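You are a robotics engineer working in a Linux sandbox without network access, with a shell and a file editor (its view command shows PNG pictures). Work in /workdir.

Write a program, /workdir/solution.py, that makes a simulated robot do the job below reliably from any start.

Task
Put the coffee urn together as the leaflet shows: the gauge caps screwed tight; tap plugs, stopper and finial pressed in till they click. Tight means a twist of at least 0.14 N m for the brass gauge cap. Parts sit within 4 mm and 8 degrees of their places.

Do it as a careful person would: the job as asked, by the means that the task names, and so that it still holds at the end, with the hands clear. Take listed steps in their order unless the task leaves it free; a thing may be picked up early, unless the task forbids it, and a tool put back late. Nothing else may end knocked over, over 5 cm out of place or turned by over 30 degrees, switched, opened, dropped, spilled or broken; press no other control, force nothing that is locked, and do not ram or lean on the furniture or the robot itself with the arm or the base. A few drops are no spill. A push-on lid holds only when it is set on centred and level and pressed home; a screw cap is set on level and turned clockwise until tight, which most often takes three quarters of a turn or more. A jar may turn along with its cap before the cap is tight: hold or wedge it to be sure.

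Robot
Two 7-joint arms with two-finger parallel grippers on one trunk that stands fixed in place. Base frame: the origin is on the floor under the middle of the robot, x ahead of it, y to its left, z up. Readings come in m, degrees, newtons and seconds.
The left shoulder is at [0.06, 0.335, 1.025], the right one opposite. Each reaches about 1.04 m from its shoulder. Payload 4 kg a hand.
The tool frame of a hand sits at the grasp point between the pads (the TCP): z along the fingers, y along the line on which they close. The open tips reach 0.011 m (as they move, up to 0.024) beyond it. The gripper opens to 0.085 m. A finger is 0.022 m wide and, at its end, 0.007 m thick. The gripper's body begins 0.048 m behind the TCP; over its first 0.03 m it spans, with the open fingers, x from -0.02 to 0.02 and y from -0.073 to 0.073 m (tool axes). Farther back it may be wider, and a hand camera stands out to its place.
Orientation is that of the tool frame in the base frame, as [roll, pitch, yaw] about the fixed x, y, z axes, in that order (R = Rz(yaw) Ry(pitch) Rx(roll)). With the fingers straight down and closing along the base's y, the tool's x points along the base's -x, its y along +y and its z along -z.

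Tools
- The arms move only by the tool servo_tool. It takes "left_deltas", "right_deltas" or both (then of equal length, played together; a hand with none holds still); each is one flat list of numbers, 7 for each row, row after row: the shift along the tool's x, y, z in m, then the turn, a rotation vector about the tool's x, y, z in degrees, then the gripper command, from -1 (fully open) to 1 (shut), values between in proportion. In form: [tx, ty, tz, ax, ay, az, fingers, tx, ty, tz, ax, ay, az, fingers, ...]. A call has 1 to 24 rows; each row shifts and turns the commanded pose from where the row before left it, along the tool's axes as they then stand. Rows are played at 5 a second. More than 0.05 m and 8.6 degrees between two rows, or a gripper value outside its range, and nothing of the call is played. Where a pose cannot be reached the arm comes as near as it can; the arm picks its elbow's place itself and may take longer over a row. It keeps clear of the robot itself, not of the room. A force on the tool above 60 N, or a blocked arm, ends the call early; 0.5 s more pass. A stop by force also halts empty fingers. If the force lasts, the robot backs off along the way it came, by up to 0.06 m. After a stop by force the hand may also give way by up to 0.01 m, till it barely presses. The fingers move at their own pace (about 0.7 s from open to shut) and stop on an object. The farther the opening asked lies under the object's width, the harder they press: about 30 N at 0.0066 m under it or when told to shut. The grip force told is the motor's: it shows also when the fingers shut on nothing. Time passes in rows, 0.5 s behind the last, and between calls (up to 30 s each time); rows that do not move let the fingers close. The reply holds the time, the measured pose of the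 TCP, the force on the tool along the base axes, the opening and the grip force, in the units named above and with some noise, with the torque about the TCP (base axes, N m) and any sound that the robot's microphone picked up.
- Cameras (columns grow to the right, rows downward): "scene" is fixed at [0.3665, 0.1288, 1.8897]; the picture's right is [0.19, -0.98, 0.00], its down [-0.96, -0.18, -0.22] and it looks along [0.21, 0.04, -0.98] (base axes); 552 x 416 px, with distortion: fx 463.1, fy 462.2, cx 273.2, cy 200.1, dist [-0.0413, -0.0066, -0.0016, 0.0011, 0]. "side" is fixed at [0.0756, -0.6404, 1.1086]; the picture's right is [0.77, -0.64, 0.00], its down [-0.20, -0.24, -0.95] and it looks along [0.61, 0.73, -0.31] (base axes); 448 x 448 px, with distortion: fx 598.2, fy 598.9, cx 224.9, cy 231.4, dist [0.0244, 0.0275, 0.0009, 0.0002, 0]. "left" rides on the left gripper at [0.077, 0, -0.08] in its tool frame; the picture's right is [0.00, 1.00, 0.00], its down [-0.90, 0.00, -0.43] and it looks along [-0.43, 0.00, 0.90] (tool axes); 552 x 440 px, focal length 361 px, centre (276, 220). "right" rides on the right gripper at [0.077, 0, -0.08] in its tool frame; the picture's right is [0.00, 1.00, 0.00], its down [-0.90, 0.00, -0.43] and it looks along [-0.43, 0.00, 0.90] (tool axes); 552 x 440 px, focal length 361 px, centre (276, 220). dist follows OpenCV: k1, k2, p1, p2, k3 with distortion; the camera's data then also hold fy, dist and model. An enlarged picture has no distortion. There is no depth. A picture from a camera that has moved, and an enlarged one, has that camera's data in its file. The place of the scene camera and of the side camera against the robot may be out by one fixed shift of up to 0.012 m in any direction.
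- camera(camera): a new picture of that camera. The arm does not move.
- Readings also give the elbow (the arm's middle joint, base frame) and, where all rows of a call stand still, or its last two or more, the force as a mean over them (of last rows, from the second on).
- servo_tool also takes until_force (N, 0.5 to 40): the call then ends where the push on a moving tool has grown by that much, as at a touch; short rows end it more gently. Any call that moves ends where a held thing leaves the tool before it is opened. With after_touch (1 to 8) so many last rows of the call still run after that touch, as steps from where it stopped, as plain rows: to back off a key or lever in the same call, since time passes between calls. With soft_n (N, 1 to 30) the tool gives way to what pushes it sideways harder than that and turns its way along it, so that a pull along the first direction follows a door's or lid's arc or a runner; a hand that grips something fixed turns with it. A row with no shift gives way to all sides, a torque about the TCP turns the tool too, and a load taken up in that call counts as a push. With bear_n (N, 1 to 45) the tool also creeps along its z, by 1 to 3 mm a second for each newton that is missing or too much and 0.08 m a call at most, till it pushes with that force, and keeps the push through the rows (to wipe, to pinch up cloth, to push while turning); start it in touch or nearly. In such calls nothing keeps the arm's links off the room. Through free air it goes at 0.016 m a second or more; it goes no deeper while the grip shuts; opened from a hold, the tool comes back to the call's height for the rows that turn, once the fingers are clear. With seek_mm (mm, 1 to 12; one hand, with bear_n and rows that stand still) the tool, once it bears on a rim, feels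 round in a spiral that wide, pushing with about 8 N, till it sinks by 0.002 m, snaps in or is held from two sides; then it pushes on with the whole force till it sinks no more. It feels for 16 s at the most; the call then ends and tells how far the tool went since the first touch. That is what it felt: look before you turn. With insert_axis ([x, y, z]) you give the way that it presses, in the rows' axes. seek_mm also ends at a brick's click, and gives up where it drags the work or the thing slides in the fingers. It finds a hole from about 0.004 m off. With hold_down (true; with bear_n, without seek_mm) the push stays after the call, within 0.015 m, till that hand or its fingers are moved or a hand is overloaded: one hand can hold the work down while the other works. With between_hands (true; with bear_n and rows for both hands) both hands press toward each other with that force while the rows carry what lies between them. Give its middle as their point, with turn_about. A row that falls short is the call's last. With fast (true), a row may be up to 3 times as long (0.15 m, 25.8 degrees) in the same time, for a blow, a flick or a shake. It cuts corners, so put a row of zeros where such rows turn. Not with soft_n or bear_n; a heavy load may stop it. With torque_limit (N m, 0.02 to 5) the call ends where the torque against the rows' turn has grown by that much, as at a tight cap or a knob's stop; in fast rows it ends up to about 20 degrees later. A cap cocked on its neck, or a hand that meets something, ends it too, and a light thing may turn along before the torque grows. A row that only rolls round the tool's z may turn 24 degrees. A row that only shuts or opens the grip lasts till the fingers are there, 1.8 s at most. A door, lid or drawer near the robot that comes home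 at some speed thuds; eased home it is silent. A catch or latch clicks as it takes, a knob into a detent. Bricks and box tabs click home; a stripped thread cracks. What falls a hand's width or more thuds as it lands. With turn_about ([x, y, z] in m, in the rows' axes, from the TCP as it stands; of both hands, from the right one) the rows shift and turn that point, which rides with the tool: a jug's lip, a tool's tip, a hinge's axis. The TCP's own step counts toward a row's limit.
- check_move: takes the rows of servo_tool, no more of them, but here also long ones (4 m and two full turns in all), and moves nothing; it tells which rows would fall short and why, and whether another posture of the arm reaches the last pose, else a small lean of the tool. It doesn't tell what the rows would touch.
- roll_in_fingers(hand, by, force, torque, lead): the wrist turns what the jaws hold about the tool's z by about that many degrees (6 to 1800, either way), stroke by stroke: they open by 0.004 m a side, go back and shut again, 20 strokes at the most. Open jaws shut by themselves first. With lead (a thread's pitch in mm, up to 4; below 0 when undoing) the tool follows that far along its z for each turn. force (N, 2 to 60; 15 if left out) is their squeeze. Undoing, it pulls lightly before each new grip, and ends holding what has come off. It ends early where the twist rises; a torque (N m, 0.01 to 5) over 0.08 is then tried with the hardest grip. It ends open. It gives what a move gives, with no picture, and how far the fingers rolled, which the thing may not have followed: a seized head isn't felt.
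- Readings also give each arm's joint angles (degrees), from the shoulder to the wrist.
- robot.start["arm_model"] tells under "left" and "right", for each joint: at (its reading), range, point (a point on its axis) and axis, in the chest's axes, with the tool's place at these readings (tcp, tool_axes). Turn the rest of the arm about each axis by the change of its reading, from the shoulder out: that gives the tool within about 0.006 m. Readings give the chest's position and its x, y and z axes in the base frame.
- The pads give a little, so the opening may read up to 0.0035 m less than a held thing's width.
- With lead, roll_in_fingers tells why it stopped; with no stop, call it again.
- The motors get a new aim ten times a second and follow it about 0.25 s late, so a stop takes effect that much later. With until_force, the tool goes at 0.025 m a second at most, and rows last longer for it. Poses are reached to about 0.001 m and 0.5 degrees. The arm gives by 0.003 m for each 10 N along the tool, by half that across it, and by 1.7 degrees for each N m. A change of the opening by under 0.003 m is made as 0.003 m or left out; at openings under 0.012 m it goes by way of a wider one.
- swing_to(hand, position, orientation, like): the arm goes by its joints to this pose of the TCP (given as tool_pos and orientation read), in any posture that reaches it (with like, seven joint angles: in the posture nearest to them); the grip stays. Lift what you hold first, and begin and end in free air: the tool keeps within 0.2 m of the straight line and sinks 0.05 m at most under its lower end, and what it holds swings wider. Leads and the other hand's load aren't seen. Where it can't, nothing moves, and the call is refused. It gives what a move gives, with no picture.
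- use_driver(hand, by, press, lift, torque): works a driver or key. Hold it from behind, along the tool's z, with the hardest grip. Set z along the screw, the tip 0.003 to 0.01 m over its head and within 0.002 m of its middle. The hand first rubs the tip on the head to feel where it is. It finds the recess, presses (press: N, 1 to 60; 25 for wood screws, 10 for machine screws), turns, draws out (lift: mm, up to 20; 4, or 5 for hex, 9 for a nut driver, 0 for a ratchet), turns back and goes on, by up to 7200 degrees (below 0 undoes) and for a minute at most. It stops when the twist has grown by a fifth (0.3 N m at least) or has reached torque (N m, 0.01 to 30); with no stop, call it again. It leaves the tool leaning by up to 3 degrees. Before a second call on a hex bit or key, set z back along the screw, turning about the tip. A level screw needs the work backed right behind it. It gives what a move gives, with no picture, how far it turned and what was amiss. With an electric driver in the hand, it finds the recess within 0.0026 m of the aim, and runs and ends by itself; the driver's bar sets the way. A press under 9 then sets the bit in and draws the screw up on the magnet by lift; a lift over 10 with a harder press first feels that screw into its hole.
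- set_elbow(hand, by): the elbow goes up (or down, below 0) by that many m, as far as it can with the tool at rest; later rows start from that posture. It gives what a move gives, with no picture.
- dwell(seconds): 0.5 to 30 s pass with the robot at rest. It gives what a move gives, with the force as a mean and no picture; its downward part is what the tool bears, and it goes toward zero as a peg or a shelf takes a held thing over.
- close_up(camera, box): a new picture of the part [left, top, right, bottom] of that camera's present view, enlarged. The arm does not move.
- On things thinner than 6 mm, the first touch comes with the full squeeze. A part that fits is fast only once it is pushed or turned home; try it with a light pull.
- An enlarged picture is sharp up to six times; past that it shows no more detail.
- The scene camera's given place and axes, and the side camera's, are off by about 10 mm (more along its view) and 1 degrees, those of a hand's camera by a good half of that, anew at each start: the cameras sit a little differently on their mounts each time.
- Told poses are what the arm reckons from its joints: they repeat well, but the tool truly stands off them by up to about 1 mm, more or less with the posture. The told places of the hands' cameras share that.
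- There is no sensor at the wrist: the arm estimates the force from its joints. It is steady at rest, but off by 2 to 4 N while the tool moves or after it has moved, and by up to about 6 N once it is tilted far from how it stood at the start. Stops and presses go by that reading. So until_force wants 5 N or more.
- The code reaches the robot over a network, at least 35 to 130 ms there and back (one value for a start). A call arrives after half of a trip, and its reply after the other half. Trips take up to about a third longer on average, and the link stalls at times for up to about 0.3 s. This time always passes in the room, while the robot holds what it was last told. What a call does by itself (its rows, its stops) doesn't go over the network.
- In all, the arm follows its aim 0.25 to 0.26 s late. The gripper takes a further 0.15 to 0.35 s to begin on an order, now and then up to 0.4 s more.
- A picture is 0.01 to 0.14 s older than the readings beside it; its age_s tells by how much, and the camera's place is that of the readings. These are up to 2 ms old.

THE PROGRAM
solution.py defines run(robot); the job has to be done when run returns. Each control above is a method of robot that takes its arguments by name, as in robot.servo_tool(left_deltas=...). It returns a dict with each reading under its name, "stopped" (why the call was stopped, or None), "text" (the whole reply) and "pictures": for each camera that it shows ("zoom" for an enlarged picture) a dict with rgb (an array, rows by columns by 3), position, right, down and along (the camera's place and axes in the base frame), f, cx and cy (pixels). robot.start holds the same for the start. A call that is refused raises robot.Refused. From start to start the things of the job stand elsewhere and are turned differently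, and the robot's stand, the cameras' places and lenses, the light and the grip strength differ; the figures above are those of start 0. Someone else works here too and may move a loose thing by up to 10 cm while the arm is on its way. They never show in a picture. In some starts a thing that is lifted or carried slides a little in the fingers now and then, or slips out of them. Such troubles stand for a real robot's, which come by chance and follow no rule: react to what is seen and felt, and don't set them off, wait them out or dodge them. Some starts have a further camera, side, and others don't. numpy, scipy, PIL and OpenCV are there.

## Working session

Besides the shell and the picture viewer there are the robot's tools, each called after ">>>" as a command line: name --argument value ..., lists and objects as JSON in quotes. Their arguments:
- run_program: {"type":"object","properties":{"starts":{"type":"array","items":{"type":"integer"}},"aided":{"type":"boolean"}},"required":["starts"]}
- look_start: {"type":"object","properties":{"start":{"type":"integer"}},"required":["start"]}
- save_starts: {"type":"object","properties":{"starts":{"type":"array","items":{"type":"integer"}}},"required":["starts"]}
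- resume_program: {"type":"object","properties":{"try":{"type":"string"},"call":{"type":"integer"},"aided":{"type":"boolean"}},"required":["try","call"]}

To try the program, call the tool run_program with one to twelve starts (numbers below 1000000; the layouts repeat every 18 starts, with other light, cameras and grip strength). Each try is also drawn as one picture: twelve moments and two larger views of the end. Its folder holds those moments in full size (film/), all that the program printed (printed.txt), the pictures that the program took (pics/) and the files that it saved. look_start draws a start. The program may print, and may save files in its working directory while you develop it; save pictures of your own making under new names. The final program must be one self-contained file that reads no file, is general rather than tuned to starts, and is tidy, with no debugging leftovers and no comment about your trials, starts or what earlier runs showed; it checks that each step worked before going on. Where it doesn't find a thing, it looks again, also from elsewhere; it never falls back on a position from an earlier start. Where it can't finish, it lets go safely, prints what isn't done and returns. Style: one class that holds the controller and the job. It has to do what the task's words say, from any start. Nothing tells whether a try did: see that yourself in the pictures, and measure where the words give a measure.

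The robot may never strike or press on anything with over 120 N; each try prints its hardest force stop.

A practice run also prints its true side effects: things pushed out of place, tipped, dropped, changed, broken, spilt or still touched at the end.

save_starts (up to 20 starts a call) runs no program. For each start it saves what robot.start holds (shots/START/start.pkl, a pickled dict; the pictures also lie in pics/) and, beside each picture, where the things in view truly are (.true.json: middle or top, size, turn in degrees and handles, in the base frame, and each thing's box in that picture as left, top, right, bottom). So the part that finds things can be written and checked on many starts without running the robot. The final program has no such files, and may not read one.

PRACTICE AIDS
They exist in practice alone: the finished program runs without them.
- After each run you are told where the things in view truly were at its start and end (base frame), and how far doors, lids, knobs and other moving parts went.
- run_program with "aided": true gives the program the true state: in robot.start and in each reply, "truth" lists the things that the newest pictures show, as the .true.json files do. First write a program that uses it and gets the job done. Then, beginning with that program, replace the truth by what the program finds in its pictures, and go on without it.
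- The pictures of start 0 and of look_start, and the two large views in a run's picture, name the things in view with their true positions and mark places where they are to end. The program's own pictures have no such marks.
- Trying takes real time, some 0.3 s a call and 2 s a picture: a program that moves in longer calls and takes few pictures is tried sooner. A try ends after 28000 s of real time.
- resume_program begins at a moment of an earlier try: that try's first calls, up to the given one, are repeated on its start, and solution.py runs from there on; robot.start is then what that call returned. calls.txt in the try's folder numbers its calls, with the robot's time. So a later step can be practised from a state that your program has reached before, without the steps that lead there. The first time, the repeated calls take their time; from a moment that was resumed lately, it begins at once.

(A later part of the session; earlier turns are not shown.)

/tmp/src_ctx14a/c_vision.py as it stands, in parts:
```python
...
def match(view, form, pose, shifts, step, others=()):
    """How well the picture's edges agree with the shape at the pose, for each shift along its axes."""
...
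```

View /workdir/v/a.png

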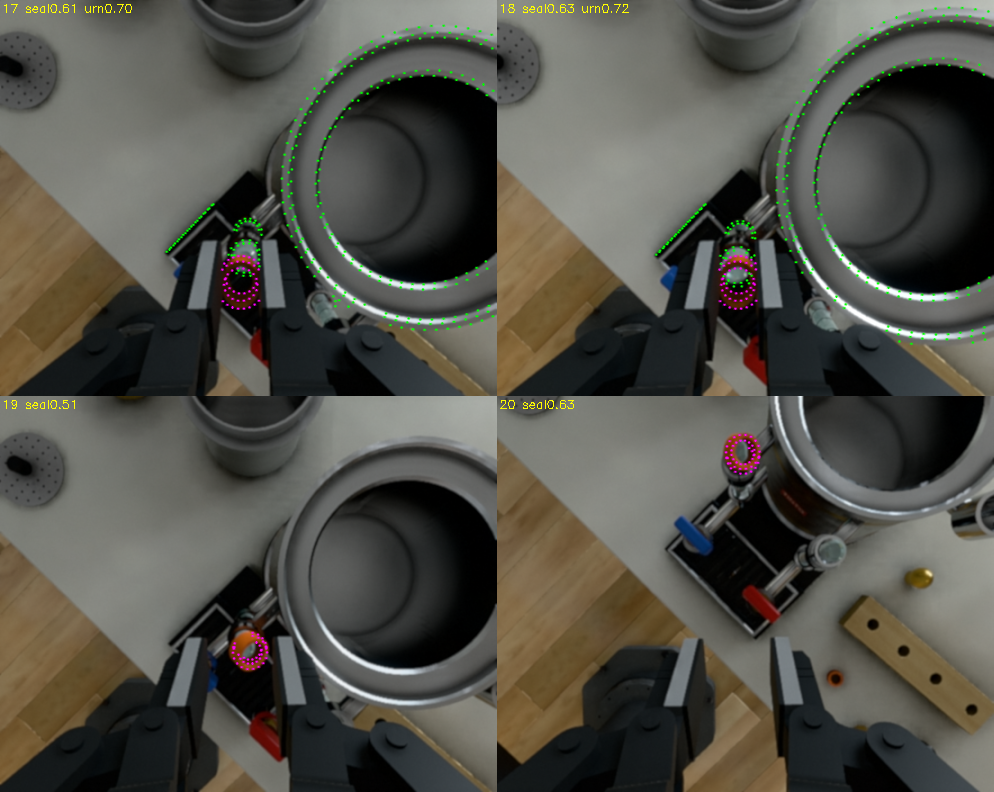

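```bash
cd /workdir && cat > /tmp/st.py <<'EOF'
import glob,re,numpy as np
rows=[]
for f in sorted(glob.glob('/workdir/runs/*/out.txt')):
    run=f.split('/')[-2]
    if int(run[:3])<45: continue
    L=open(f).read().split('\n')
    for i,l in enumerate(L):
        if l.strip().startswith('height 0.00') and i>3:
            # find slide line
            prev=[x for x in L[i-4:i] if x.startswith('#')]
            nxt=L[i:i+22]
            res=[x.strip() for x in nxt if x.strip().startswith(('free','! 1','! 2'))][:1]
            seat=[x.strip() for x in nxt if 'seated seal' in x][:1]
            sl=[x for x in prev if 'e[' in x and 'w=1' in x and float(re.search(r'w=([\d.]+)',x)[1])>16]
            if not sl or not res: continue
            s=sl[0]
            e=re.search(r'e\[([^\]]*)\]',s)[1]; F=re.search(r'F\[([^\]]*)\]',s)[1]
            rows.append((run,s.split()[2],e,F,re.search(r'w=.*g=[\d.]+',s)[0],res[0],seat[0][12:] if seat and res[0].startswith('free') else ''))
print(len(rows), sum(not r[5].startswith('free') for r in rows))
import pickle; pickle.dump(rows,open('/tmp/rows.pkl','wb'))
for r in rows:
    ez=float(r[2].split()[2])
    off=[float(x) for x in re.search(r'\[([^\]]*)\]',r[6])[1].split()] if r[6] else [0,0,0]
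    if not r[5].startswith('free') or ez>2.0 or np.hypot(*off[:2])>1.8 or abs(off[2])>2.5 or float(r[5].split()[1])<14: print(*r)
EOF
python3 /tmp/st.py
```

```text
217 36
045_start11 r 0.6 0.3 1.8 -2.5 -2.2 4.5 w=17.9 g=6.6 free 9.90 | true-est [0.8 0.6 -0.6] tilt 0 [0.9 0.4 1.1] 0.80 0.81 | true-est [-0.1 0.2 -1.6] tilt 0 at [-93.0 40.0 199.0] z [195.0 204.0] yaw -90.0
045_start11 r 0.7 0.2 4.3 -1.7 -3.6 7.5 w=17.9 g=5.0 ! 17.70 | true-est [-0.2 0.5 1.0] tilt 0 
045_start11 r -0.3 0.3 2.1 -1.3 0.2 1.7 w=17.9 g=6.9 free 14.80 | true-est [-0.3 0.4 -0.2] tilt 0 [0.5 0.9 2.0] 0.71 0.80 | true-est [-0.8 -0.5 -2.3] tilt 0 at [-94.0 -40.0 199.0] z [195.0 204.0] yaw -44.0
045_start13 r -0.4 0.3 2.3 2.3 2.3 5.3 w=18.5 g=5.1 free 14.00 | true-est [0.7 0.8 0.2] tilt 0 [-0.0 1.1 1.0] 0.79 0.73 | true-est [0.8 -0.2 -0.8] tilt 0 at [-94.0 40.0 199.0] z [195.0 204.0] yaw -152.0
045_start14 r 0.4 0.2 3.6 1.4 -1.8 4.8 w=17.9 g=5.5 ! 17.90 | true-est [-1.1 -1.0 8.7] tilt 23 
047_start0 r -0.1 0.6 2.7 -1.9 0.0 6.4 w=18.0 g=6.7 free 15.00 | true-est [0.3 -0.0 -0.6] tilt 0 [-0.3 0.2 -1.0] 0.79 0.77 | true-est [0.6 -0.2 0.4] tilt 0 at [-94.0 40.0 199.0] z [195.0 204.0] yaw -106.0
047_start0 r -0.5 -0.1 2.2 -1.8 -0.3 3.3 w=18.0 g=6.9 free 15.00 | true-est [0.2 0.0 -0.5] tilt 0 [0.1 -0.0 -1.0] 0.76 0.75 | true-est [0.2 0.1 0.5] tilt 0 at [-94.0 -40.0 199.0] z [195.0 204.0] yaw -105.0
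047_start15 r 0.0 0.0 5.0 -1.7 -3.9 3.9 w=18.1 g=5.5 free 14.40 | true-est [-0.8 0.5 -0.5] tilt 0 [-0.4 -0.0 -1.0] 0.81 0.78 | true-est [-0.4 0.5 0.4] tilt 0 at [-95.0 40.0 199.0] z [195.0 204.0] yaw -120.0
047_start17 r -0.2 -0.1 -0.2 0.1 2.0 1.8 w=17.2 g=1.4 ! 18.10 | true-est [-0.1 0.1 4.6] tilt 1 
048_start16 r 0.2 -0.3 2.4 -4.0 1.8 2.5 w=17.9 g=4.0 ! 17.90 | true-est [-0.5 -0.2 9.0] tilt 27 
049_start112 r -0.1 -0.4 0.7 -0.1 -0.5 0.8 w=18.3 g=8.3 ! 18.30 | true-est [-0.6 -0.9 7.5] tilt 18 
049_start112 r 0.2 -0.6 3.4 0.7 -0.6 5.2 w=18.1 g=8.9 free 14.80 | true-est [0.2 -1.6 -0.3] tilt 0 [-0.1 -0.6 -0.9] 0.81 0.77 | true-est [0.3 -1.0 0.6] tilt 0 at [-94.0 39.0 199.0] z [195.0 204.0] yaw -59.0
049_start112 r -0.4 0.1 2.3 0.1 -0.9 2.9 w=18.3 g=9.5 free 14.80 | true-est [-0.8 -0.3 -0.2] tilt 0 [-0.6 0.5 0.0] 0.73 0.77 | true-est [-0.2 -0.8 -0.3] tilt 0 at [-95.0 -40.0 199.0] z [195.0 204.0] yaw -73.0
049_start113 r 0.4 -0.5 2.1 0.5 2.8 3.3 w=17.9 g=4.9 free 14.80 | true-est [0.7 -0.8 -0.9] tilt 0 [0.4 -1.0 -1.0] 0.70 0.77 | true-est [0.3 0.3 0.1] tilt 0 at [-93.0 -41.0 199.0] z [195.0 204.0] yaw -90.0
049_start114 r 0.1 -0.1 2.2 -0.1 -1.4 3.9 w=18.5 g=7.3 free 14.90 | true-est [0.5 0.3 -0.8] tilt 0 [1.0 -0.6 -0.9] 0.82 0.78 | true-est [-0.4 0.9 0.2] tilt 0 at [-93.0 40.0 199.0] z [195.0 204.0] yaw -76.0
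049_start114 r 0.6 -0.4 0.3 1.2 -1.2 -0.8 w=18.2 g=2.8 ! 18.20 | true-est [-0.3 0.4 5.2] tilt 9 
049_start114 r 0.3 -0.3 5.3 0.9 -1.4 5.6 w=18.2 g=6.7 ! 18.20 | true-est [-0.2 0.3 6.5] tilt 11 
049_start115 r 0.5 -0.0 2.2 -0.2 -0.7 4.4 w=17.9 g=4.0 free 14.70 | true-est [0.2 -0.7 -0.1] tilt 0 [0.3 0.0 0.0] 0.75 0.77 | true-est [-0.0 -0.7 -0.2] tilt 0 at [-94.0 -41.0 199.0] z [195.0 204.0] yaw -75.0
050_start116 r 0.9 -0.2 0.2 -1.4 -3.4 1.3 w=17.8 g=4.4 ! 17.80 | true-est [0.5 0.3 5.5] tilt 8 
050_start116 r 0.2 -0.5 2.7 0.3 -4.2 3.2 w=17.8 g=4.3 free 14.70 | true-est [1.2 -0.1 -0.3] tilt 0 [1.0 0.0 -1.0] 0.77 0.71 | true-est [0.2 -0.1 0.7] tilt 0 at [-93.0 -40.0 199.0] z [195.0 204.0] yaw -164.0
050_start117 r 0.1 -0.1 2.4 0.2 -0.5 3.5 w=18.5 g=6.2 free 14.80 | true-est [-0.4 0.3 -0.6] tilt 0 [-0.2 0.1 0.1] 0.79 0.84 | true-est [-0.2 0.2 -0.7] tilt 0 at [-94.0 40.0 199.0] z [195.0 204.0] yaw -92.0
050_start118 r 0.7 -1.0 2.3 2.3 -1.6 6.0 w=18.0 g=4.6 free 14.80 | true-est [0.3 -0.4 0.6] tilt 0 [0.7 -0.8 -0.0] 0.81 0.81 | true-est [-0.4 0.3 0.6] tilt 0 at [-94.0 39.0 200.0] z [195.0 204.0] yaw -60.0
050_start118 r 1.0 0.5 3.0 2.4 0.5 1.9 w=18.0 g=3.6 ! 18.00 | true-est [-2.9 -0.4 7.5] tilt 41 
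051_start120 r 0.4 0.1 4.7 0.5 1.1 8.1 w=17.9 g=5.5 free 14.40 | true-est [0.2 -0.9 -0.1] tilt 0 [0.3 -0.1 1.1] 0.79 0.79 | true-est [-0.1 -0.9 -1.2] tilt 0 at [-94.0 -41.0 199.0] z [195.0 204.0] yaw -59.0
051_start122 r 0.7 0.2 -0.2 -1.0 -1.0 -0.3 w=16.8 g=1.8 ! 19.20 | true-est [-0.9 1.1 8.2] tilt 14 
051_start122 r -1.1 -0.0 0.6 1.5 -1.9 -1.4 w=18.0 g=6.1 ! 18.00 | true-est [0.2 1.9 8.1] tilt 13 
051_start122 r -0.9 1.0 0.7 0.0 -1.4 -2.1 w=18.3 g=8.4 ! 18.30 | true-est [-1.7 -0.5 9.3] tilt 28 
051_start122 r -0.1 0.4 4.3 0.6 -2.0 3.8 w=18.0 g=8.2 free 14.70 | true-est [-0.8 0.8 0.1] tilt 0 [-0.4 -0.1 -0.9] 0.81 0.75 | true-est [-0.4 0.9 1.1] tilt 0 at [-94.0 40.0 199.0] z [195.0 204.0] yaw -15.0
053_start124 r 0.3 0.4 3.0 -0.1 1.9 4.1 w=18.0 g=6.7 free 14.80 | true-est [0.1 0.2 -0.8] tilt 0 [0.0 0.1 0.1] 0.84 0.76 | true-est [0.1 0.1 -0.9] tilt 0 at [-94.0 40.0 199.0] z [195.0 204.0] yaw -98.0
053_start124 r 0.5 0.6 -0.2 0.6 1.3 -0.7 w=18.4 g=4.3 free 13.90 | true-est [-0.8 0.5 -0.7] tilt 0 [-0.2 0.0 0.0] 0.78 0.82 | true-est [-0.6 0.5 -0.7] tilt 0 at [-95.0 -40.0 199.0] z [195.0 204.0] yaw -117.0
053_start125 r 0.8 0.6 2.7 1.7 1.2 3.4 w=18.0 g=5.2 free 14.80 | true-est [-0.4 0.3 -0.4] tilt 0 [-0.2 0.3 1.0] 0.71 0.78 | true-est [-0.2 -0.1 -1.4] tilt 0 at [-94.0 -40.0 199.0] z [195.0 204.0] yaw -60.0
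055_start123 r 0.4 -0.3 5.0 -2.7 -1.1 7.7 w=18.1 g=7.9 free 14.90 [0.5 0.3 1.0] 0.78 0.77
055_start125 r 0.1 -0.3 1.1 1.6 1.6 1.0 w=17.3 g=1.5 free 13.70 [1.0 -1.8 7.0] 0.69 0.64
055_start127 r 0.2 0.2 1.8 0.7 -1.2 5.4 w=18.4 g=6.2 free 15.00 [0.4 0.3 3.1] 0.80 0.81
055_start128 r -0.0 -0.1 0.0 0.8 3.1 0.8 w=18.5 g=6.6 ! 18.80 
055_start128 r 0.3 1.3 4.6 -0.9 0.1 5.3 w=18.2 g=5.5 ! 18.20 
055_start128 r 1.0 0.4 2.8 -0.8 -0.9 4.1 w=18.2 g=5.2 free 14.90 [-0.0 0.3 -0.9] 0.81 0.79
055_start128 r 0.4 -0.2 1.1 -0.2 1.8 1.7 w=17.2 g=1.2 ! 18.20 
055_start128 r 0.1 0.2 0.2 -1.5 0.8 1.2 w=16.8 g=1.2 ! 18.20 
056_start130 r 0.5 -0.5 2.4 0.5 1.3 0.7 w=17.9 g=8.0 free 14.70 | true-est [0.5 -0.2 -0.6] tilt 0 [0.8 -0.5 0.1] 0.83 0.77 | true-est [-0.2 0.3 -0.7] tilt 0 at [-93.0 39.0 199.0] z [195.0 204.0] yaw -75.0
056_start131 r 0.2 0.1 2.2 1.6 -0.9 3.7 w=18.0 g=4.3 free 14.80 | true-est [0.3 -1.0 -2.2] tilt 0 [0.0 -0.2 -2.9] 0.85 0.82 | true-est [0.3 -0.8 0.7] tilt 0 at [-94.0 40.0 199.0] z [195.0 204.0] yaw -90.0
056_start131 r 1.0 0.4 5.5 0.8 -0.5 6.0 w=18.3 g=6.8 free 14.80 | true-est [0.6 -0.8 -1.9] tilt 0 [0.0 0.6 -0.9] 0.79 0.81 | true-est [0.6 -1.4 -1.0] tilt 0 at [-94.0 -40.0 199.0] z [195.0 204.0] yaw -89.0
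056_start132 r 0.6 1.4 8.9 -3.0 1.4 8.9 w=17.3 g=1.1 free 14.80 | true-est [0.0 1.2 6.3] tilt 21 [1.4 -0.6 5.0] 0.61 0.56 | true-est [-1.4 0.8 2.3] tilt 21 at [-94.0 40.0 207.0] z [198.0 215.0] yaw -93.0
056_start132 r 0.7 -0.1 2.8 2.4 2.0 3.7 w=18.1 g=5.0 free 14.80 | true-est [-0.1 1.1 -0.6] tilt 0 [0.2 0.9 0.0] 0.74 0.82 | true-est [-0.2 0.2 -0.7] tilt 0 at [-94.0 -39.0 199.0] z [195.0 204.0] yaw -105.0
057_start129 r 0.3 -0.0 4.7 -2.7 0.4 3.7 w=18.1 g=5.6 free 14.40 | true-est [-0.6 0.7 -1.4] tilt 0 [0.6 0.1 0.0] 0.73 0.77 | true-est [-1.1 0.6 -1.4] tilt 0 at [-94.0 -40.0 199.0] z [195.0 204.0] yaw -76.0
057_start134 r -0.2 -0.5 -0.3 0.1 -1.3 2.3 w=17.3 g=1.7 ! 18.90 | true-est [-0.3 0.9 7.7] tilt 13 
057_start134 r -0.7 0.3 0.2 0.0 -1.2 0.4 w=17.9 g=7.9 ! 17.60 | true-est [-0.0 0.2 4.7] tilt 7 
057_start134 r 0.5 0.2 2.7 -0.1 -0.2 3.1 w=17.9 g=7.9 free 14.70 | true-est [-0.1 0.1 -0.1] tilt 0 [0.9 -0.2 0.1] 0.80 0.76 | true-est [-1.0 0.3 -0.2] tilt 0 at [-94.0 39.0 199.0] z [195.0 204.0] yaw -105.0
057_start134 r 0.6 0.0 0.7 -0.9 -1.3 1.3 w=17.9 g=8.1 ! 17.30 | true-est [-0.1 -0.2 4.0] tilt 7 
057_start134 r 0.2 0.0 1.2 -0.3 -1.6 3.3 w=17.9 g=5.4 ! 17.90 | true-est [-0.9 0.9 8.0] tilt 20 
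057_start135 r 0.7 0.1 2.8 -2.9 -2.2 6.4 w=18.7 g=6.3 free 13.90 | true-est [0.1 -0.4 -1.0] tilt 0 [0.6 0.4 0.1] 0.82 0.79 | true-est [-0.4 -0.7 -1.1] tilt 0 at [-94.0 40.0 199.0] z [195.0 204.0] yaw -96.0
057_start135 r 0.5 0.3 5.3 -3.7 -2.3 10.9 w=18.0 g=2.9 free 14.30 | true-est [-0.7 -1.1 -0.9] tilt 0 [-0.4 -0.3 -1.0] 0.72 0.83 | true-est [-0.3 -0.7 0.1] tilt 0 at [-95.0 -41.0 199.0] z [195.0 204.0] yaw -105.0
057_start136 r 0.2 0.3 5.2 -1.0 -3.3 5.7 w=18.1 g=5.7 free 14.50 | true-est [0.8 0.3 0.1] tilt 0 [0.1 -0.2 1.1] 0.85 0.81 | true-est [0.6 0.5 -1.0] tilt 0 at [-94.0 40.0 199.0] z [195.0 204.0] yaw -59.0
057_start137 r 0.9 -0.4 2.6 0.3 1.0 5.5 w=18.1 g=9.3 free 14.70 | true-est [0.4 -1.2 -1.0] tilt 0 [-0.2 0.1 -0.9] 0.82 0.81 | true-est [0.6 -1.3 -0.1] tilt 0 at [-94.0 39.0 199.0] z [195.0 204.0] yaw -90.0
057_start137 r -0.5 0.5 -0.6 -0.8 1.1 2.3 w=18.1 g=8.5 ! 18.10 | true-est [0.4 -0.4 7.9] tilt 15 
058_start138 r -0.0 0.0 2.6 -1.9 -2.9 4.2 w=18.1 g=8.0 free 14.90 [-0.1 -0.2 -0.9] 0.83 0.74
058_start139 r 0.2 1.1 2.2 -0.6 -0.3 0.9 w=18.8 g=8.6 free 14.40 [0.6 0.4 -1.0] 0.74 0.82
058_start140 r 0.3 0.7 2.1 0.1 -0.1 1.7 w=18.3 g=8.3 free 14.00 [-0.1 0.5 0.1] 0.80 0.81
058_start140 r 0.0 -0.1 5.5 -1.8 -1.2 7.3 w=18.1 g=5.6 free 14.40 [-0.2 -0.4 -1.9] 0.72 0.77
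058_start141 r 0.3 0.1 3.7 -1.6 -2.1 5.2 w=18.0 g=6.8 free 14.40 [-0.7 -0.7 -1.0] 0.76 0.78
059_start143 r 0.2 0.7 2.3 1.3 -0.3 4.2 w=18.6 g=5.2 free 14.40 [0.2 0.5 -1.0] 0.76 0.81
059_start144 r 0.6 0.1 4.9 -1.9 -1.7 6.9 w=18.1 g=5.5 free 14.50 [-0.9 -0.8 -2.0] 0.84 0.78
059_start144 r 0.7 0.4 4.7 -0.7 -1.8 7.1 w=18.1 g=4.3 free 14.70 [-0.0 0.2 0.0] 0.75 0.80
059_start145 r -0.1 -0.2 -0.2 -0.3 -1.3 0.2 w=16.8 g=1.1 ! 18.50 
059_start146 r 0.2 -0.1 5.1 1.4 0.2 6.0 w=18.0 g=7.4 ! 18.00 
059_start146 r -0.6 0.3 2.3 0.3 -1.5 4.0 w=18.0 g=5.6 free 14.80 [-0.6 0.6 0.0] 0.76 0.75
059_start146 r 0.5 -0.4 3.0 2.6 0.4 2.4 w=18.0 g=8.0 free 14.80 [-0.2 -0.7 0.0] 0.77 0.79
059_start148 r 0.5 0.1 2.3 -0.4 0.0 3.5 w=18.2 g=7.2 ! 17.50 
060_start150 r 0.2 -0.5 -0.2 -0.4 1.2 -0.1 w=16.4 g=0.0 free 14.40 [-0.8 -0.2 -3.0] 0.05 0.05
060_start151 r 0.5 0.3 2.7 -3.3 -2.4 2.2 w=18.0 g=5.1 free 15.00 [0.3 -0.2 0.1] 0.78 0.80
060_start152 r 0.1 -0.3 2.4 1.4 -1.1 1.5 w=18.5 g=9.1 free 14.70 [0.2 0.7 -0.0] 0.74 0.77
061_start155 r 0.0 0.2 2.9 1.5 -0.9 3.3 w=18.0 g=3.5 free 14.80 [0.5 -0.3 1.0] 0.78 0.70
061_start155 r 0.8 -0.3 7.0 0.3 -1.8 7.6 w=19.1 g=7.2 free 14.80 [0.7 -0.5 7.0] 0.68 0.79
061_start158 r 0.3 0.6 8.1 -2.9 -0.4 10.9 w=18.0 g=1.9 free 14.40 [0.8 -0.0 1.0] 0.69 0.79
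061_start159 r 0.1 0.2 3.7 1.2 0.5 6.3 w=17.9 g=7.7 free 14.70 [-0.4 -0.1 -1.0] 0.79 0.82
061_start159 r -0.5 -0.2 0.5 1.5 -0.5 3.8 w=17.3 g=2.0 free 14.10 [-0.1 0.0 5.1] 0.80 0.74
061_start160 r 0.5 0.5 2.3 -0.6 -1.1 5.4 w=18.0 g=7.2 ! 18.00 
065_start150 r 0.3 0.3 -0.0 -1.4 2.0 3.7 w=17.2 g=2.4 ! 18.30 
065_start150 r 0.7 0.9 2.3 -2.1 2.1 5.7 w=18.1 g=8.1 free 14.80 [-1.0 0.4 2.0] 0.85 0.70
066_start164 r -0.2 1.0 2.0 0.8 -0.7 3.4 w=18.0 g=5.0 ! 18.00 
066_start167 r 0.2 0.1 4.7 -3.1 -1.5 6.0 w=18.5 g=8.5 free 14.70 [0.0 -0.6 -2.0] 0.85 0.79
066_start167 r -0.8 0.0 0.2 -1.2 1.3 1.0 w=18.0 g=6.9 ! 18.00 
066_start168 r -0.0 0.1 2.9 0.0 1.0 1.7 w=18.1 g=8.5 free 14.90 [0.2 -0.5 -1.0] 0.79 0.78
066_start168 r 0.4 -0.2 2.2 0.4 1.0 0.5 w=18.1 g=5.3 free 14.90 [0.1 0.1 0.0] 0.74 0.78
066_start169 r 1.1 -0.2 2.3 0.1 -1.3 1.8 w=18.0 g=3.4 free 14.80 [0.6 0.3 1.0] 0.77 0.82
067_start165 r 0.2 0.6 4.7 -1.0 -1.0 6.2 w=19.2 g=9.6 free 14.40 [0.7 -0.6 0.0] 0.76 0.76
068_start172 r -0.5 0.9 2.5 -3.1 -0.1 5.2 w=18.0 g=6.3 free 14.70 [-0.1 0.4 -0.0] 0.78 0.72
068_start174 r 0.0 0.2 2.7 -2.1 -1.1 3.7 w=18.0 g=5.1 free 14.80 [-0.0 0.7 -2.0] 0.80 0.82
068_start175 r 0.1 0.3 1.2 0.5 -0.7 3.2 w=17.9 g=2.8 ! 17.90 
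068_start175 r -0.3 0.5 2.5 -0.3 0.6 4.3 w=17.9 g=3.6 free 14.80 [0.1 -0.1 -1.0] 0.75 0.82
068_start177 r 0.4 -0.3 4.0 -2.1 -2.4 2.8 w=18.0 g=2.3 free 14.70 [1.2 0.8 -2.0] 0.81 0.76
068_start178 r 0.5 -0.2 4.2 -0.3 1.9 6.3 w=18.0 g=7.3 ! 18.00 
068_start179 r -0.2 -0.8 -1.5 0.3 1.8 0.0 w=18.0 g=3.7 ! 18.30 
068_start179 r -0.0 0.2 -0.5 -0.2 1.4 0.5 w=16.8 g=1.4 ! 18.30 
068_start180 r 1.6 0.8 7.8 1.1 -2.6 8.7 w=17.2 g=1.0 free 15.10 [0.8 -0.2 6.1] 0.75 0.76
074_start191 r 0.1 0.6 2.8 2.0 -1.5 0.9 w=17.9 g=5.1 free 14.70 [-0.2 -0.0 -1.0] 0.81 0.82
074_start192 r 0.5 0.7 2.2 -0.7 0.8 3.4 w=18.0 g=4.0 free 14.80 [0.9 0.6 1.1] 0.85 0.83
074_start193 r 0.5 -0.3 2.5 -0.2 1.1 4.3 w=18.1 g=4.1 free 14.80 [-1.0 -0.4 -1.0] 0.70 0.78
074_start194 r -0.1 0.5 3.8 -0.8 1.3 5.8 w=18.0 g=5.9 free 14.90 [-0.6 -0.6 0.0] 0.81 0.81
074_start194 r 0.6 0.6 4.5 -0.1 -1.1 5.8 w=18.7 g=7.5 free 13.90 [0.1 0.5 0.0] 0.77 0.79
074_start198 r 0.7 0.2 0.3 -0.3 0.1 5.0 w=17.2 g=2.0 ! 18.70 
074_start198 r 0.3 -0.1 5.7 -2.2 -1.4 9.4 w=17.9 g=5.7 free 14.30 [-0.5 -0.5 0.1] 0.81 0.81
074_start200 r 1.0 1.1 4.0 -1.0 -1.1 5.8 w=17.9 g=6.7 ! 17.90 
075_start200 r 0.3 0.4 2.3 -0.7 0.5 5.1 w=18.5 g=4.3 ! 17.50 
075_start200 r 1.2 -0.6 8.4 -2.0 -2.5 9.3 w=17.9 g=3.7 free 12.70 [1.4 -2.1 5.0] 0.51 0.63
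075_start200 r 0.2 -0.1 0.1 0.2 0.4 2.2 w=17.9 g=3.5 ! 17.90 
075_start200 r 0.1 0.6 2.6 -1.2 0.1 5.7 w=17.9 g=4.1 free 14.80 [0.3 0.7 1.0] 0.73 0.77
```

```bash
cd /workdir && for r in 055_start125:"free 13.70" 056_start132:"true-est \[0.0 1.2 6.3\]" 061_start155:"0.7 -0.5 7.0" 061_start159:"-0.1 0.0 5.1" 068_start180:"0.8 -0.2 6.1"; do run=${r%%:*}; pat=${r#*:}; echo "== $run"; n=$(grep -n -e "$pat" runs/$run/out.txt | head -1 | cut -d: -f1); case $run in 055*|056*) a=$((n-9)); b=$((n+1));; *) a=$((n-15)); b=$((n-5));; esac; sed -n ${a},${b}p runs/$run/out.txt | sed 's/ j=\[.*//' | cut -c1-150; grep -A14 -E "place [0-9. -]+$" runs/$run/out.txt >/dev/null; grep -E "seated cap|thud" runs/$run/out.txt | cut -c1-100; done
```

```text
== 055_start125
   base urn [-0.6 -0.6 -0.5] -0.01 0.68
#233 t=349 r [618.8 147.0 960.5] e[0.3 0.3 0.9][0.2 -0.1 -0.0] F[1.2 0.6 -1.6] w=13.7 g=4.0
#234 t=350 r [618.6 146.8 956.1] e[0.1 0.1 -0.0][-0.2 0.4 0.0] F[1.0 1.5 -0.5] w=13.7 g=4.7
#235 t=352 r [618.6 146.8 956.1]  F[0.8 1.7 -0.5] w=16.9 g=0.7
#236 t=354 r [618.6 146.4 944.2] e[0.1 -0.3 1.1][-0.2 -0.3 -0.1] F[1.6 1.6 1.0] w=17.3 g=1.5
   height 0.00 
#237 t=355 r [618.8 146.6 943.2]  F[1.2 1.4 -0.9] w=25.9 g=0.0
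#238 t=357 r [617.9 147.2 953.4] e[-0.6 0.5 0.8][-0.2 -0.3 -0.1] F[1.4 1.7 -2.9] w=25.9 g=0.0
#239 t=359 r [618.0 147.1 955.6]  F[1.7 0.1 -0.9] w=13.7 g=0.5
   free 13.70 
#240 t=360 r [618.1 147.1 955.4]  F[1.9 0.5 -2.1] w=25.6 g=0.1
   seated cap [0.1 0.6 0.1] 0.69 0.74 
   seated cap [0.1 0.1 1.0] 0.71 0.70 
== 056_start132
#241 t=361 r [618.5 146.8 960.3] e[-0.1 -0.6 0.2][-0.1 0.2 0.0] F[1.9 2.7 -0.3] w=14.1 g=3.4
#242 t=362 r [618.1 148.0 956.9] e[-0.5 0.6 0.3][0.5 -0.1 0.0] F[1.5 2.3 -0.4] w=14.1 g=3.8
#243 t=363 r [618.1 148.0 957.0]  F[1.5 2.5 -0.3] w=16.7 g=0.1
#244 t=366 r [619.2 148.8 952.5] e[0.6 1.4 8.9][0.5 -0.1 0.1] F[-3.0 1.4 8.9] w=17.3 g=1.1
#245 t=367 r [619.1 147.7 953.3] e[0.5 0.3 0.8][0.2 0.1 0.1] F[0.7 3.6 2.3] w=16.7 g=0.6
   height 0.00 | true-est [-0.4 -0.2 -3.9] tilt 22
#246 t=368 r [619.3 147.0 952.0]  F[0.3 2.8 0.8] w=26.0 g=0.1
#247 t=369 r [618.3 147.5 953.3] e[-0.3 0.1 0.2][-0.1 -0.1 0.2] F[1.0 2.4 0.5] w=26.0 g=0.0
#248 t=370 r [618.5 147.5 954.4]  F[1.5 3.3 2.2] w=14.8 g=0.3
   free 14.80 | true-est [0.0 1.2 6.3] tilt 21
#249 t=372 r [618.2 147.4 952.8]  F[1.6 4.0 -0.6] w=26.0 g=0.0
   seated cap [-0.5 -0.6 0.1] 0.75 0.77 | true-est [-0.4 -0.3 -0.4] tilt 0 at [-95.0 39.0 204.0] z [
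   seated cap [-0.3 -0.3 0.1] 0.75 0.73 | true-est [0.5 -0.2 -0.1] tilt 0 at [-94.0 -41.0 204.0] z [
== 061_start155
#270 t=362 r [622.6 69.7 959.7] e[0.0 0.5 -0.1][-0.0 -0.3 -0.2] F[1.7 0.7 0.0] w=14.5 g=3.4
#271 t=363 r [623.2 68.7 956.7] e[0.6 -0.5 0.4][-0.0 0.1 0.3] F[1.2 -0.7 -1.4] w=14.5 g=3.4
#272 t=364 r [623.1 68.7 956.7]  F[1.2 -0.7 -1.4] w=17.1 g=0.1
#273 t=368 r [623.4 68.9 950.3] e[0.8 -0.3 7.0][0.3 -0.5 -0.3] F[0.3 -1.8 7.6] w=19.1 g=7.2
#274 t=368 r [622.3 68.3 950.5] e[-0.3 -0.9 0.2][0.1 -0.2 -0.3] F[1.9 0.1 1.6] w=19.1 g=6.6
   height 0.00 
#275 t=370 r [621.9 69.5 949.2]  F[1.2 0.7 -0.2] w=25.5 g=0.0
#276 t=370 r [623.0 68.4 953.7] e[0.4 -0.8 0.9][0.2 -0.1 0.2] F[0.7 -0.1 -0.6] w=25.5 g=0.1
#277 t=372 r [623.0 68.5 954.0]  F[0.4 0.1 0.6] w=14.8 g=0.5
   free 14.80 
#278 t=373 r [622.9 68.4 952.9]  F[-0.1 0.4 0.6] w=26.1 g=0.0
   seated cap [0.1 1.0 0.1] 0.71 0.69 
   seated cap [0.0 0.3 1.0] 0.69 0.65 
== 061_start159
   base urn [0.6 0.1 0.1] 0.04 0.72
#274 t=396 r [623.0 69.5 960.4] e[-0.1 -0.1 -0.1][-0.2 -0.0 0.2] F[1.2 -1.0 1.8] w=13.4 g=4.2
#275 t=397 r [622.9 69.8 957.4] e[-0.2 0.2 0.4][-0.2 -0.0 -0.3] F[-1.3 -1.9 0.9] w=13.4 g=3.6
#276 t=399 r [622.8 70.2 957.1]  F[1.7 -0.7 2.5] w=16.6 g=0.8
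#277 t=401 r [622.6 69.4 944.5] e[-0.5 -0.2 0.5][-0.1 0.1 0.0] F[1.5 -0.5 3.8] w=17.3 g=2.0
   height 0.00 
#278 t=402 r [623.1 68.6 943.6]  F[2.0 1.2 0.6] w=25.9 g=0.2
#279 t=404 r [623.3 70.0 955.0] e[0.2 0.4 1.5][-0.1 0.1 0.1] F[0.1 -0.5 -0.7] w=25.9 g=0.0
#280 t=405 r [623.4 69.8 954.8]  F[1.1 0.3 -1.3] w=14.1 g=0.0
   free 14.10 
#281 t=406 r [623.4 69.9 954.8]  F[0.9 0.5 -1.4] w=25.9 g=0.0
   seated cap [0.1 0.3 0.1] 0.74 0.69 
   seated cap [0.0 0.1 0.1] 0.73 0.63 
== 068_start180
#269 t=398 r [620.6 147.3 961.2] e[0.4 0.1 0.0][0.1 0.0 -0.2] F[1.7 -1.1 0.3] w=13.9 g=3.5
#270 t=399 r [620.6 147.5 958.2] e[0.4 0.3 0.5][0.1 0.0 0.3] F[1.5 -0.5 -0.2] w=13.9 g=3.5
#271 t=400 r [620.6 147.5 958.4]  F[1.4 -0.5 -0.1] w=16.8 g=0.0
#272 t=403 r [621.8 148.0 952.5] e[1.6 0.8 7.8][0.3 -0.6 0.2] F[1.1 -2.6 8.7] w=17.2 g=1.0
#273 t=404 r [620.4 147.1 953.1] e[0.2 -0.1 0.6][0.1 -0.5 -0.3] F[1.3 -1.7 1.7] w=16.8 g=0.7
   height 0.00 
#274 t=405 r [620.5 147.4 951.8]  F[1.1 -0.5 -1.8] w=26.0 g=0.1
#275 t=406 r [619.8 147.1 954.5] e[-0.4 -0.1 0.3][0.1 0.0 0.2] F[2.3 -0.7 -2.2] w=26.0 g=0.1
#276 t=407 r [619.8 147.1 954.6]  F[2.0 -1.0 -1.7] w=15.1 g=0.2
   free 15.10 
#277 t=409 r [619.7 147.1 954.5]  F[2.0 -0.9 -2.1] w=26.0 g=0.0
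   seated cap [0.4 0.5 1.1] 0.76 0.71 
   seated cap [0.1 0.3 1.1] 0.76 0.70 
```

```bash
cd /workdir && cat dev/hooks.py | head -90; ls dev tools
```

```text
# ---- development hooks
import pickle, time, contextlib, traceback
np.set_printoptions(precision=2, suppress=True, linewidth=200)
NAMES={'pot':'inner coffee pot','basket':'brass filter basket','spreader':'water spreader','lid':'domed urn lid','tray':'urn drip tray','grid':'black drip grid','glass':'gauge glass','seal':'orange gauge seal','finial':'brass finial','cap':'brass gauge cap','blue plug':'blue tap plug','red plug':'red tap plug','stopper':'black filler stopper'}
HALF={'pot':60,'basket':30.5,'spreader':13,'lid':45,'tray':10,'grid':14,'glass':52,'seal':4.5,'finial':18.5,'cap':14,'blue plug':21,'red plug':21,'stopper':14}
def _fmt(x):
    if isinstance(x,(float,np.floating)): return f'{x:.2f}'
    if isinstance(x,np.ndarray): return '['+' '.join(f'{v:.1f}' for v in x.ravel())+']'
    if isinstance(x,(list,tuple)): return '('+' '.join(_fmt(v) for v in x)+')'
    return str(x)
def _note(self,*a): print('  ',*[_fmt(x) for x in a],flush=True)
def _trace(self,hand,goal,r,tag=''):
    T=self.tool(hand); e=''
    if goal is not None: e='e'+_fmt(T[:3,3]-goal[:3,3])+_fmt(Rotation.from_matrix(T[:3,:3]@goal[:3,:3].T).as_rotvec(degrees=True))
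    extra=[l[:150] for l in r['text'].split('\n') if l.strip() and not l.startswith(('left_','right_','chest','t:')) and 'joints allow' not in l]
    print(f"#{self.n} t={r['t']:.0f} {hand[0]}{tag} {_fmt(T[:3,3])} {e} F{_fmt(np.array(r[hand+'_wrist_force']))} w={self.width(hand):.1f} g={r[hand+'_gripper_force']} j={np.round(r[hand+'_joint angles']).astype(int).tolist()} {extra or ''}".replace(', ',','),flush=True)
def _keep(self,view):
    view.index=len(self.views); view.marks=[]; view.truth=self.truth; view.width=self.width(view.hand); view.n=self.n; view.white=self.whites[view.hand]; view.things=[altered(t) for t in self.things]; view.table=self.table; self.views.append(SimpleNamespace(**{k:v for k,v in vars(view).items() if k not in('tone','smooth','fields','hues')})); print(f'   pic {view.index} #{self.n}')
def _mark(self,view,form,pose,others,q):
    view.marks.append(([k for k,f in [*SHAPES.items(),*FALLEN_SHAPES.items()] if f is form][0],pose,q,pixels(view,pose,outline(view,form,pose,6*pixel_size(view,pose),others)[0]).astype(np.float32)))
def _true(self,kind,pose,rel=False):
    c=[t for t in self.truth or [] if t['name']==NAMES.get(kind)]
    if not c: return ''
    mid=apply(pose,(0,0,HALF[kind])); t=min(c,key=lambda t:np.linalg.norm(np.array(t['centre'])*1000-mid)); p=np.array(t['centre'])*1000
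    return f"| true-est {_fmt(p-mid)} tilt {abs(round(t['tilt']-lean_of(pose))) if lean_of(pose)>20 else min(t['tilt'],180-t['tilt']) if kind in REVERSIBLE else t['tilt']}"+(f" at {_fmt(p-(717,110,720))} z {_fmt(np.array(t['foot_top_z'])*1000-720)} yaw {t['yaw']}" if rel else '')
_call=UrnBuilder.call
CAP=[1500]
def _call2(self,control,**k):
    if time.time()-self.began>CAP[0]: raise KeyboardInterrupt('time cap')
    t=time.time(); r=_call(self,control,**k); self.n+=1
    s=self.spent.setdefault(control,[0,0]); s[0]+=1; s[1]+=time.time()-t
    if r.get('truth'): self.truth=r['truth']
    return r
UrnBuilder.note=_note; UrnBuilder.trace=_trace; UrnBuilder.keep=_keep; UrnBuilder.mark=_mark; UrnBuilder.true=_true; UrnBuilder.call=_call2
def run(robot):
    b=UrnBuilder(robot); b.views=[]; b.began=time.time(); b.n=0; b.spent={}; b.truth=robot.start.get('truth'); t=time.time()
    with open('out.txt','w') as f, contextlib.redirect_stdout(f):
        try: b.build()
        except (Exception,KeyboardInterrupt): print(traceback.format_exc())
        print('spent',{k:(v[0],round(v[1])) for k,v in b.spent.items()},round(time.time()-t),'cpu',round(time.process_time()))
        pickle.dump([{**{k:v for k,v in vars(v).items() if k not in('tone','smooth','fields','hues','gripper','rgb')},'png':cv2.imencode('.png',v.rgb)[1]} for v in b.views],open('log.pkl','wb'))
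    print(*[l[:200] for l in open('out.txt').read().split('\n') if l and not l.startswith(('#','  '))][-12:],sep='\n')
dev:
b2.py
ba.py
base.py
c1.py
c2.py
c3.py
c4.py
c5.py
c6.py
cal.pkl
cal2.pkl
cal3.pkl
cal_data.py
cal_test.py
cams0.pkl
cf1.py
d1.py
drop.py
e1.py
e2.py
e3.py
e4.py
ed.py
f1.py
f2.py
f3.py
ff1.py
ff2.py
ff3.py
g1.py
g2.py
g3.py
g4.py
g5.py
geo.py
gl1.py
gr1.py
gr2.py
h1.py
h2.py
h3.py
hooks.py
lg.py
m1.py
m2.py
m3.py
m4.py
m5.py
m6.py
mount.py
mount2.py
n1.py
n2.py
n3.py
n4.py
n5.py
n6.py
n7.py
n8.py
o1.py
o2.py
off.py
p1.py
p2.py
p3.py
q1.py
q2.py
r1.py
s1.py
sim.py
t1.py
t2.py
t3.py
t4.py
t5.py
t6.py
t7.py
truth0.pkl
u1.py
u2.py
u3.py
urn0.pkl
urn1.pkl
urn2.pkl
x0.py
x1.py
x2.py
y1.py

tools:
a.sh
build.sh
last.sh
lint.py
lp.py
mont.py
o.sh
pp.py
pv.py
resume.py
s.py
```

```bash
cd /workdir && cat > /tmp/st2.py <<'EOF'
import glob,re,numpy as np
out=[]
for f in sorted(glob.glob('/workdir/runs/*/out.txt')):
    run=f.split('/')[-2]
    if int(run[:3])<55: continue
    L=[l for l in open(f).read().split('\n') if l.startswith('#')]
    i=0
    while i<len(L):
        if 'fingers rolled' in L[i]:
            p0=np.array(re.search(r'\[([^\]]*)\]',L[i-1])[1].split(),float); tot=0
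            while 'fingers rolled' in L[i]:
                tot+=float(re.search(r'rolled: (-?[\d.]+)',L[i])[1]); i+=1
            p1=np.array(re.search(r'\[([^\]]*)\]',L[i-1])[1].split(),float)
            out.append((run,L[i-1].split()[2],p1-p0,tot,p1[2]))
        i+=1
d=np.array([o[2] for o in out]); print(len(out),d.mean(0),d.std(0))
print(np.percentile([o[3] for o in out],[0,5,25,50,75,95,100]))
for o in out:
    if np.hypot(*o[2][:2])>2.5 or not 900<o[3]<1200: print(o)
EOF
python3 /tmp/st2.py; grep -h "seated cap" runs/0[5-7]*/out.txt | awk '{gsub(/[\[\]]/," "); print $3,$4,$5}' | python3 -c "
import sys,numpy as np
a=np.loadtxt(sys.stdin); print(len(a), np.percentile(np.hypot(a[:,0],a[:,1]),[50,90,99,100]), np.unique(np.round(a[:,2]),return_counts=True))"; grep -h "seated seal" runs/0[4-7]*/out.txt | awk '{gsub(/[\[\]]/," "); print $3,$4,$5}' | python3 -c "
import sys,numpy as np
a=np.loadtxt(sys.stdin); print(len(a), np.percentile(np.hypot(a[:,0],a[:,1]),[50,90,99,100]), np.unique(np.round(a[:,2]),return_counts=True))"
```

```text
130 [ 0.22307692  0.34307692 -3.40307692] [0.62098414 0.9834741  0.96268363]
[1062. 1063. 1063. 1063. 1063. 1077. 1242.]
('055_start123', 'l', array([ 0.5,  3.1, -3.8]), 1062.0, np.float64(942.2))
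('055_start125', 'l', array([ 1.4,  2.3, -1.8]), 1063.0, np.float64(944.4))
('075_start200', 'l', array([3.4, 6.1, 0.6]), 1242.0, np.float64(949.8))
('075_start200', 'l', array([-1.5,  4.5, -3.6]), 1063.0, np.float64(943.6))
150 [0.31622777 0.78894572 2.95794395 4.30116263] (array([-3., -2., -1.,  0.,  1.,  2.,  3.]), array([ 1,  1,  4, 52, 73, 16,  3]))
184 [0.50990195 1.09449961 1.82782441 2.52388589] (array([-3., -2., -1.,  0.,  1.,  2.,  3.,  5.,  6.,  7.]), array([ 5, 13, 56, 65, 33,  5,  1,  3,  1,  2]))
```

```bash
cd /workdir && cat > /tmp/st3.py <<'EOF'
import glob,re,numpy as np,collections
D=collections.defaultdict(list)
for f in sorted(glob.glob('/workdir/runs/*/out.txt')):
    run=f.split('/')[-2]
    if int(run[:3])<50: continue
    L=open(f).read().split('\n')
    for i,l in enumerate(L):
        m=re.match(r'\s+seated (.*?) \[([^\]]*)\] ([\d.]+) ([\d.]+)',l)
        if m:
            rej=any('does not sit' in x for x in L[i:i+3])
            D[m[1]].append((run,np.array(m[2].split(),float),float(m[3]),float(m[4]),rej))
for k,v in D.items():
    ok=[x for x in v if not x[4]]
    z=np.array([x[1][2] for x in ok]); xy=np.array([np.hypot(*x[1][:2]) for x in ok]); q=np.array([(x[2]+x[3])/2 for x in ok])
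    print(k,len(ok),'z',dict(zip(*[a.tolist() for a in np.unique(np.round(z).astype(int),return_counts=True)])),'xy',np.round(np.percentile(xy,[50,95,100]),1),'q',np.round(np.percentile(q,[0,5,50]),2))
    for x in v:
        if x[4] or x[1][2]>3.5: print('    ',x)
EOF
python3 /tmp/st3.py
```

```text
blue plug 76 z {-3: 2, -2: 17, -1: 50, 0: 3, 1: 2, 2: 2} xy [0.7 1.5 2.2] q [0.57 0.6  0.66]
glass 168 z {-3: 7, -2: 14, -1: 18, 0: 22, 1: 22, 2: 21, 3: 24, 4: 19, 5: 8, 6: 7, 7: 4, 8: 1, 9: 1} xy [0.8 1.9 2.5] q [0.32 0.36 0.44]
     ('053_start123', array([-1.4, -0.6,  8. ]), 0.47, 0.23, False)
     ('055_start125', array([-0.6,  0.1,  6. ]), 0.51, 0.34, False)
     ('055_start127', array([-0. ,  0.5,  6. ]), 0.67, 0.33, False)
     ('055_start127', array([-0.1,  0.2,  4.9]), 0.63, 0.31, False)
     ('055_start128', array([0.5, 0.8, 4. ]), 0.64, 0.36, False)
     ('056_start133', array([ 0.6, -0.5,  6. ]), 0.6, 0.26, False)
     ('057_start134', array([-0.3, -0.1,  5. ]), 0.47, 0.35, False)
     ('058_start138', array([1.5, 0.8, 4. ]), 0.59, 0.25, False)
     ('058_start141', array([ 0. , -0.2,  4. ]), 0.58, 0.23, False)
     ('058_start142', array([0.9, 1.2, 4. ]), 0.66, 0.33, False)
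     ('058_start142', array([-1.2, -2. ,  5. ]), 0.4, 0.27, False)
     ('059_start148', array([-0.9, -1.6,  9. ]), 0.43, 0.28, False)
     ('060_start149', array([0.6, 0.3, 4. ]), 0.64, 0.31, False)
     ('060_start151', array([-1.8, -0.5,  4. ]), 0.54, 0.31, False)
     ('060_start152', array([-0.7,  0.3,  5. ]), 0.59, 0.3, False)
     ('060_start163', array([-1.4,  0.4,  7. ]), 0.54, 0.28, False)
     ('061_start159', array([0.3, 0.3, 4. ]), 0.59, 0.32, False)
     ('061_start161', array([ 0.3, -0.2,  5. ]), 0.64, 0.36, False)
     ('061_start161', array([ 0.3, -0.5,  4. ]), 0.67, 0.27, False)
     ('066_start164', array([-1.3,  0.5,  7. ]), 0.59, 0.32, False)
     ('066_start165', array([ 1.8, -0.2,  4. ]), 0.59, 0.23, False)
     ('066_start165', array([ 2.1, -0.4,  3. ]), 0.53, 0.13, True)
     ('066_start166', array([-0.2,  0.4,  4.9]), 0.53, 0.33, False)
     ('066_start167', array([ 0.3, -0.7,  4. ]), 0.51, 0.33, False)
     ('066_start170', array([-1.4,  0.4,  6. ]), 0.5, 0.27, False)
     ('068_start171', array([0.7, 0.3, 4. ]), 0.55, 0.28, False)
     ('068_start173', array([-1. , -0.5,  7. ]), 0.58, 0.31, False)
     ('068_start174', array([0.1, 0.3, 5. ]), 0.66, 0.31, False)
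     ('068_start175', array([0.8, 0.6, 4. ]), 0.65, 0.36, False)
     ('068_start175', array([0.9, 0.7, 4. ]), 0.63, 0.3, False)
     ('068_start176', array([-0.3, -0.2,  6. ]), 0.53, 0.35, False)
     ('068_start178', array([-0.5, -0. ,  7. ]), 0.53, 0.4, False)
     ('068_start180', array([0.4, 0.7, 4. ]), 0.66, 0.34, False)
     ('074_start191', array([-0.4,  0.3,  5.1]), 0.58, 0.33, False)
     ('074_start191', array([ 0.2, -0.9,  6. ]), 0.44, 0.27, False)
     ('074_start192', array([0.8, 0.7, 4. ]), 0.62, 0.36, False)
     ('074_start193', array([0.4, 0.7, 4. ]), 0.56, 0.29, False)
     ('074_start194', array([0.3, 1. , 4. ]), 0.71, 0.34, False)
     ('074_start195', array([ 0.6, -0. ,  3.9]), 0.54, 0.34, False)
     ('074_start198', array([0.5, 0.7, 4. ]), 0.6, 0.35, False)
     ('074_start200', array([-1.4, -0. ,  6. ]), 0.5, 0.14, False)
seal 156 z {-3: 4, -2: 13, -1: 43, 0: 59, 1: 26, 2: 4, 3: 1, 5: 3, 6: 1, 7: 2} xy [0.5 1.4 2.5] q [0.05 0.73 0.78]
     ('055_start125', array([ 1. , -1.8,  7. ]), 0.69, 0.64, False)
     ('056_start132', array([ 1.4, -0.6,  5. ]), 0.61, 0.56, False)
     ('060_start150', array([-0.8, -0.2, -3. ]), 0.05, 0.05, True)
     ('061_start155', array([ 0.7, -0.5,  7. ]), 0.68, 0.79, False)
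     ('061_start159', array([-0.1,  0. ,  5.1]), 0.8, 0.74, False)
     ('068_start180', array([ 0.8, -0.2,  6.1]), 0.75, 0.76, False)
     ('075_start200', array([ 1.4, -2.1,  5. ]), 0.51, 0.63, False)
cap 150 z {-3: 1, -2: 1, -1: 4, 0: 52, 1: 73, 2: 16, 3: 3} xy [0.3 1.1 4.3] q [0.44 0.66 0.72]
red plug 74 z {-3: 3, -2: 27, -1: 38, 0: 3, 1: 3} xy [0.7 1.6 2.2] q [0.57 0.6  0.68]
pot 78 z {-3: 1, -2: 2, -1: 32, 0: 36, 1: 3, 4: 2, 6: 1, 9: 1} xy [0.8 1.6 4.7] q [0.11 0.51 0.64]
     ('068_start179', array([ 2.9, -3.7,  6. ]), 0.14, 0.11, False)
     ('068_start179', array([-1. , -3.4,  3.9]), 0.14, 0.11, False)
     ('068_start179', array([-2.6, -3.1,  4. ]), 0.14, 0.12, False)
     ('068_start179', array([-0.3, -0.2,  8.8]), 0.13, 0.08, False)
basket 74 z {-2: 2, -1: 8, 0: 57, 1: 6, 2: 1} xy [0.7 2.1 3.6] q [0.7  0.73 0.76]
     ('061_start155', array([ 0.6,  3. , -0.1]), 0.72, 0.76, True)
     ('068_start173', array([ 0.5,  2.4, -0. ]), 0.71, 0.75, True)
spreader 71 z {0: 39, 1: 24, 2: 5, 5: 1, 7: 2} xy [0.5 1.2 1.7] q [0.46 0.54 0.6 ]
     ('055_start123', array([ 1.3, -0.2,  4.9]), 0.47, 0.45, False)
     ('055_start128', array([ 2.7, -3.4, -3. ]), 0.37, 0.04, True)
     ('055_start128', array([ 0.9, -2.5,  7. ]), 0.13, 0.03, True)
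     ('055_start128', array([ 1.3, -2.6,  7.1]), 0.15, 0.04, True)
     ('055_start128', array([ 3.3, -2.7, 11. ]), 0.12, 0.09, True)
     ('055_start128', array([-0.8, -2.6,  8. ]), 0.12, 0.02, True)
     ('055_start128', array([ 0.3, -2.3,  8. ]), 0.14, 0.04, True)
     ('059_start144', array([0.8, 0.4, 7. ]), 0.51, 0.67, False)
     ('068_start176', array([ 1.3, -0.4,  7. ]), 0.46, 0.66, False)
lid 70 z {-1: 7, 0: 39, 1: 15, 2: 8, 4: 1} xy [0.5 2.1 2.8] q [0.33 0.61 0.68]
     ('068_start176', array([1. , 1.2, 3.8]), 0.47, 0.58, False)
finial 70 z {-3: 1, -1: 5, 0: 30, 1: 25, 2: 9} xy [0.8 1.5 2.4] q [0.62 0.68 0.74]
stopper 71 z {-2: 2, -1: 19, 0: 41, 1: 5, 2: 2, 3: 1, 4: 1} xy [0.3 0.8 4.7] q [0.55 0.57 0.66]
     ('068_start176', array([-0.8, -0. ,  4.2]), 0.65, 0.69, False)
tray 4 z {-3: 2, -2: 1, 1: 1} xy [3.9 6.  6.4] q [0.06 0.08 0.22]
grid 5 z {9: 2, 12: 3} xy [2.  2.7 2.8] q [0.07 0.08 0.15]
     ('072_start185', array([0.4, 1. , 9. ]), 0.15, 0.16, False)
     ('072_start185', array([ 1.9,  0.5, 12.1]), 0.15, 0.19, False)
     ('072_start185', array([ 2.2,  1.7, 12.1]), 0.15, 0.15, False)
     ('072_start185', array([ 1.9, -0.2, 12. ]), 0.13, 0.13, False)
     ('073_start185', array([-1.5, -1.7,  8.9]), 0.07, 0.07, False)
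```

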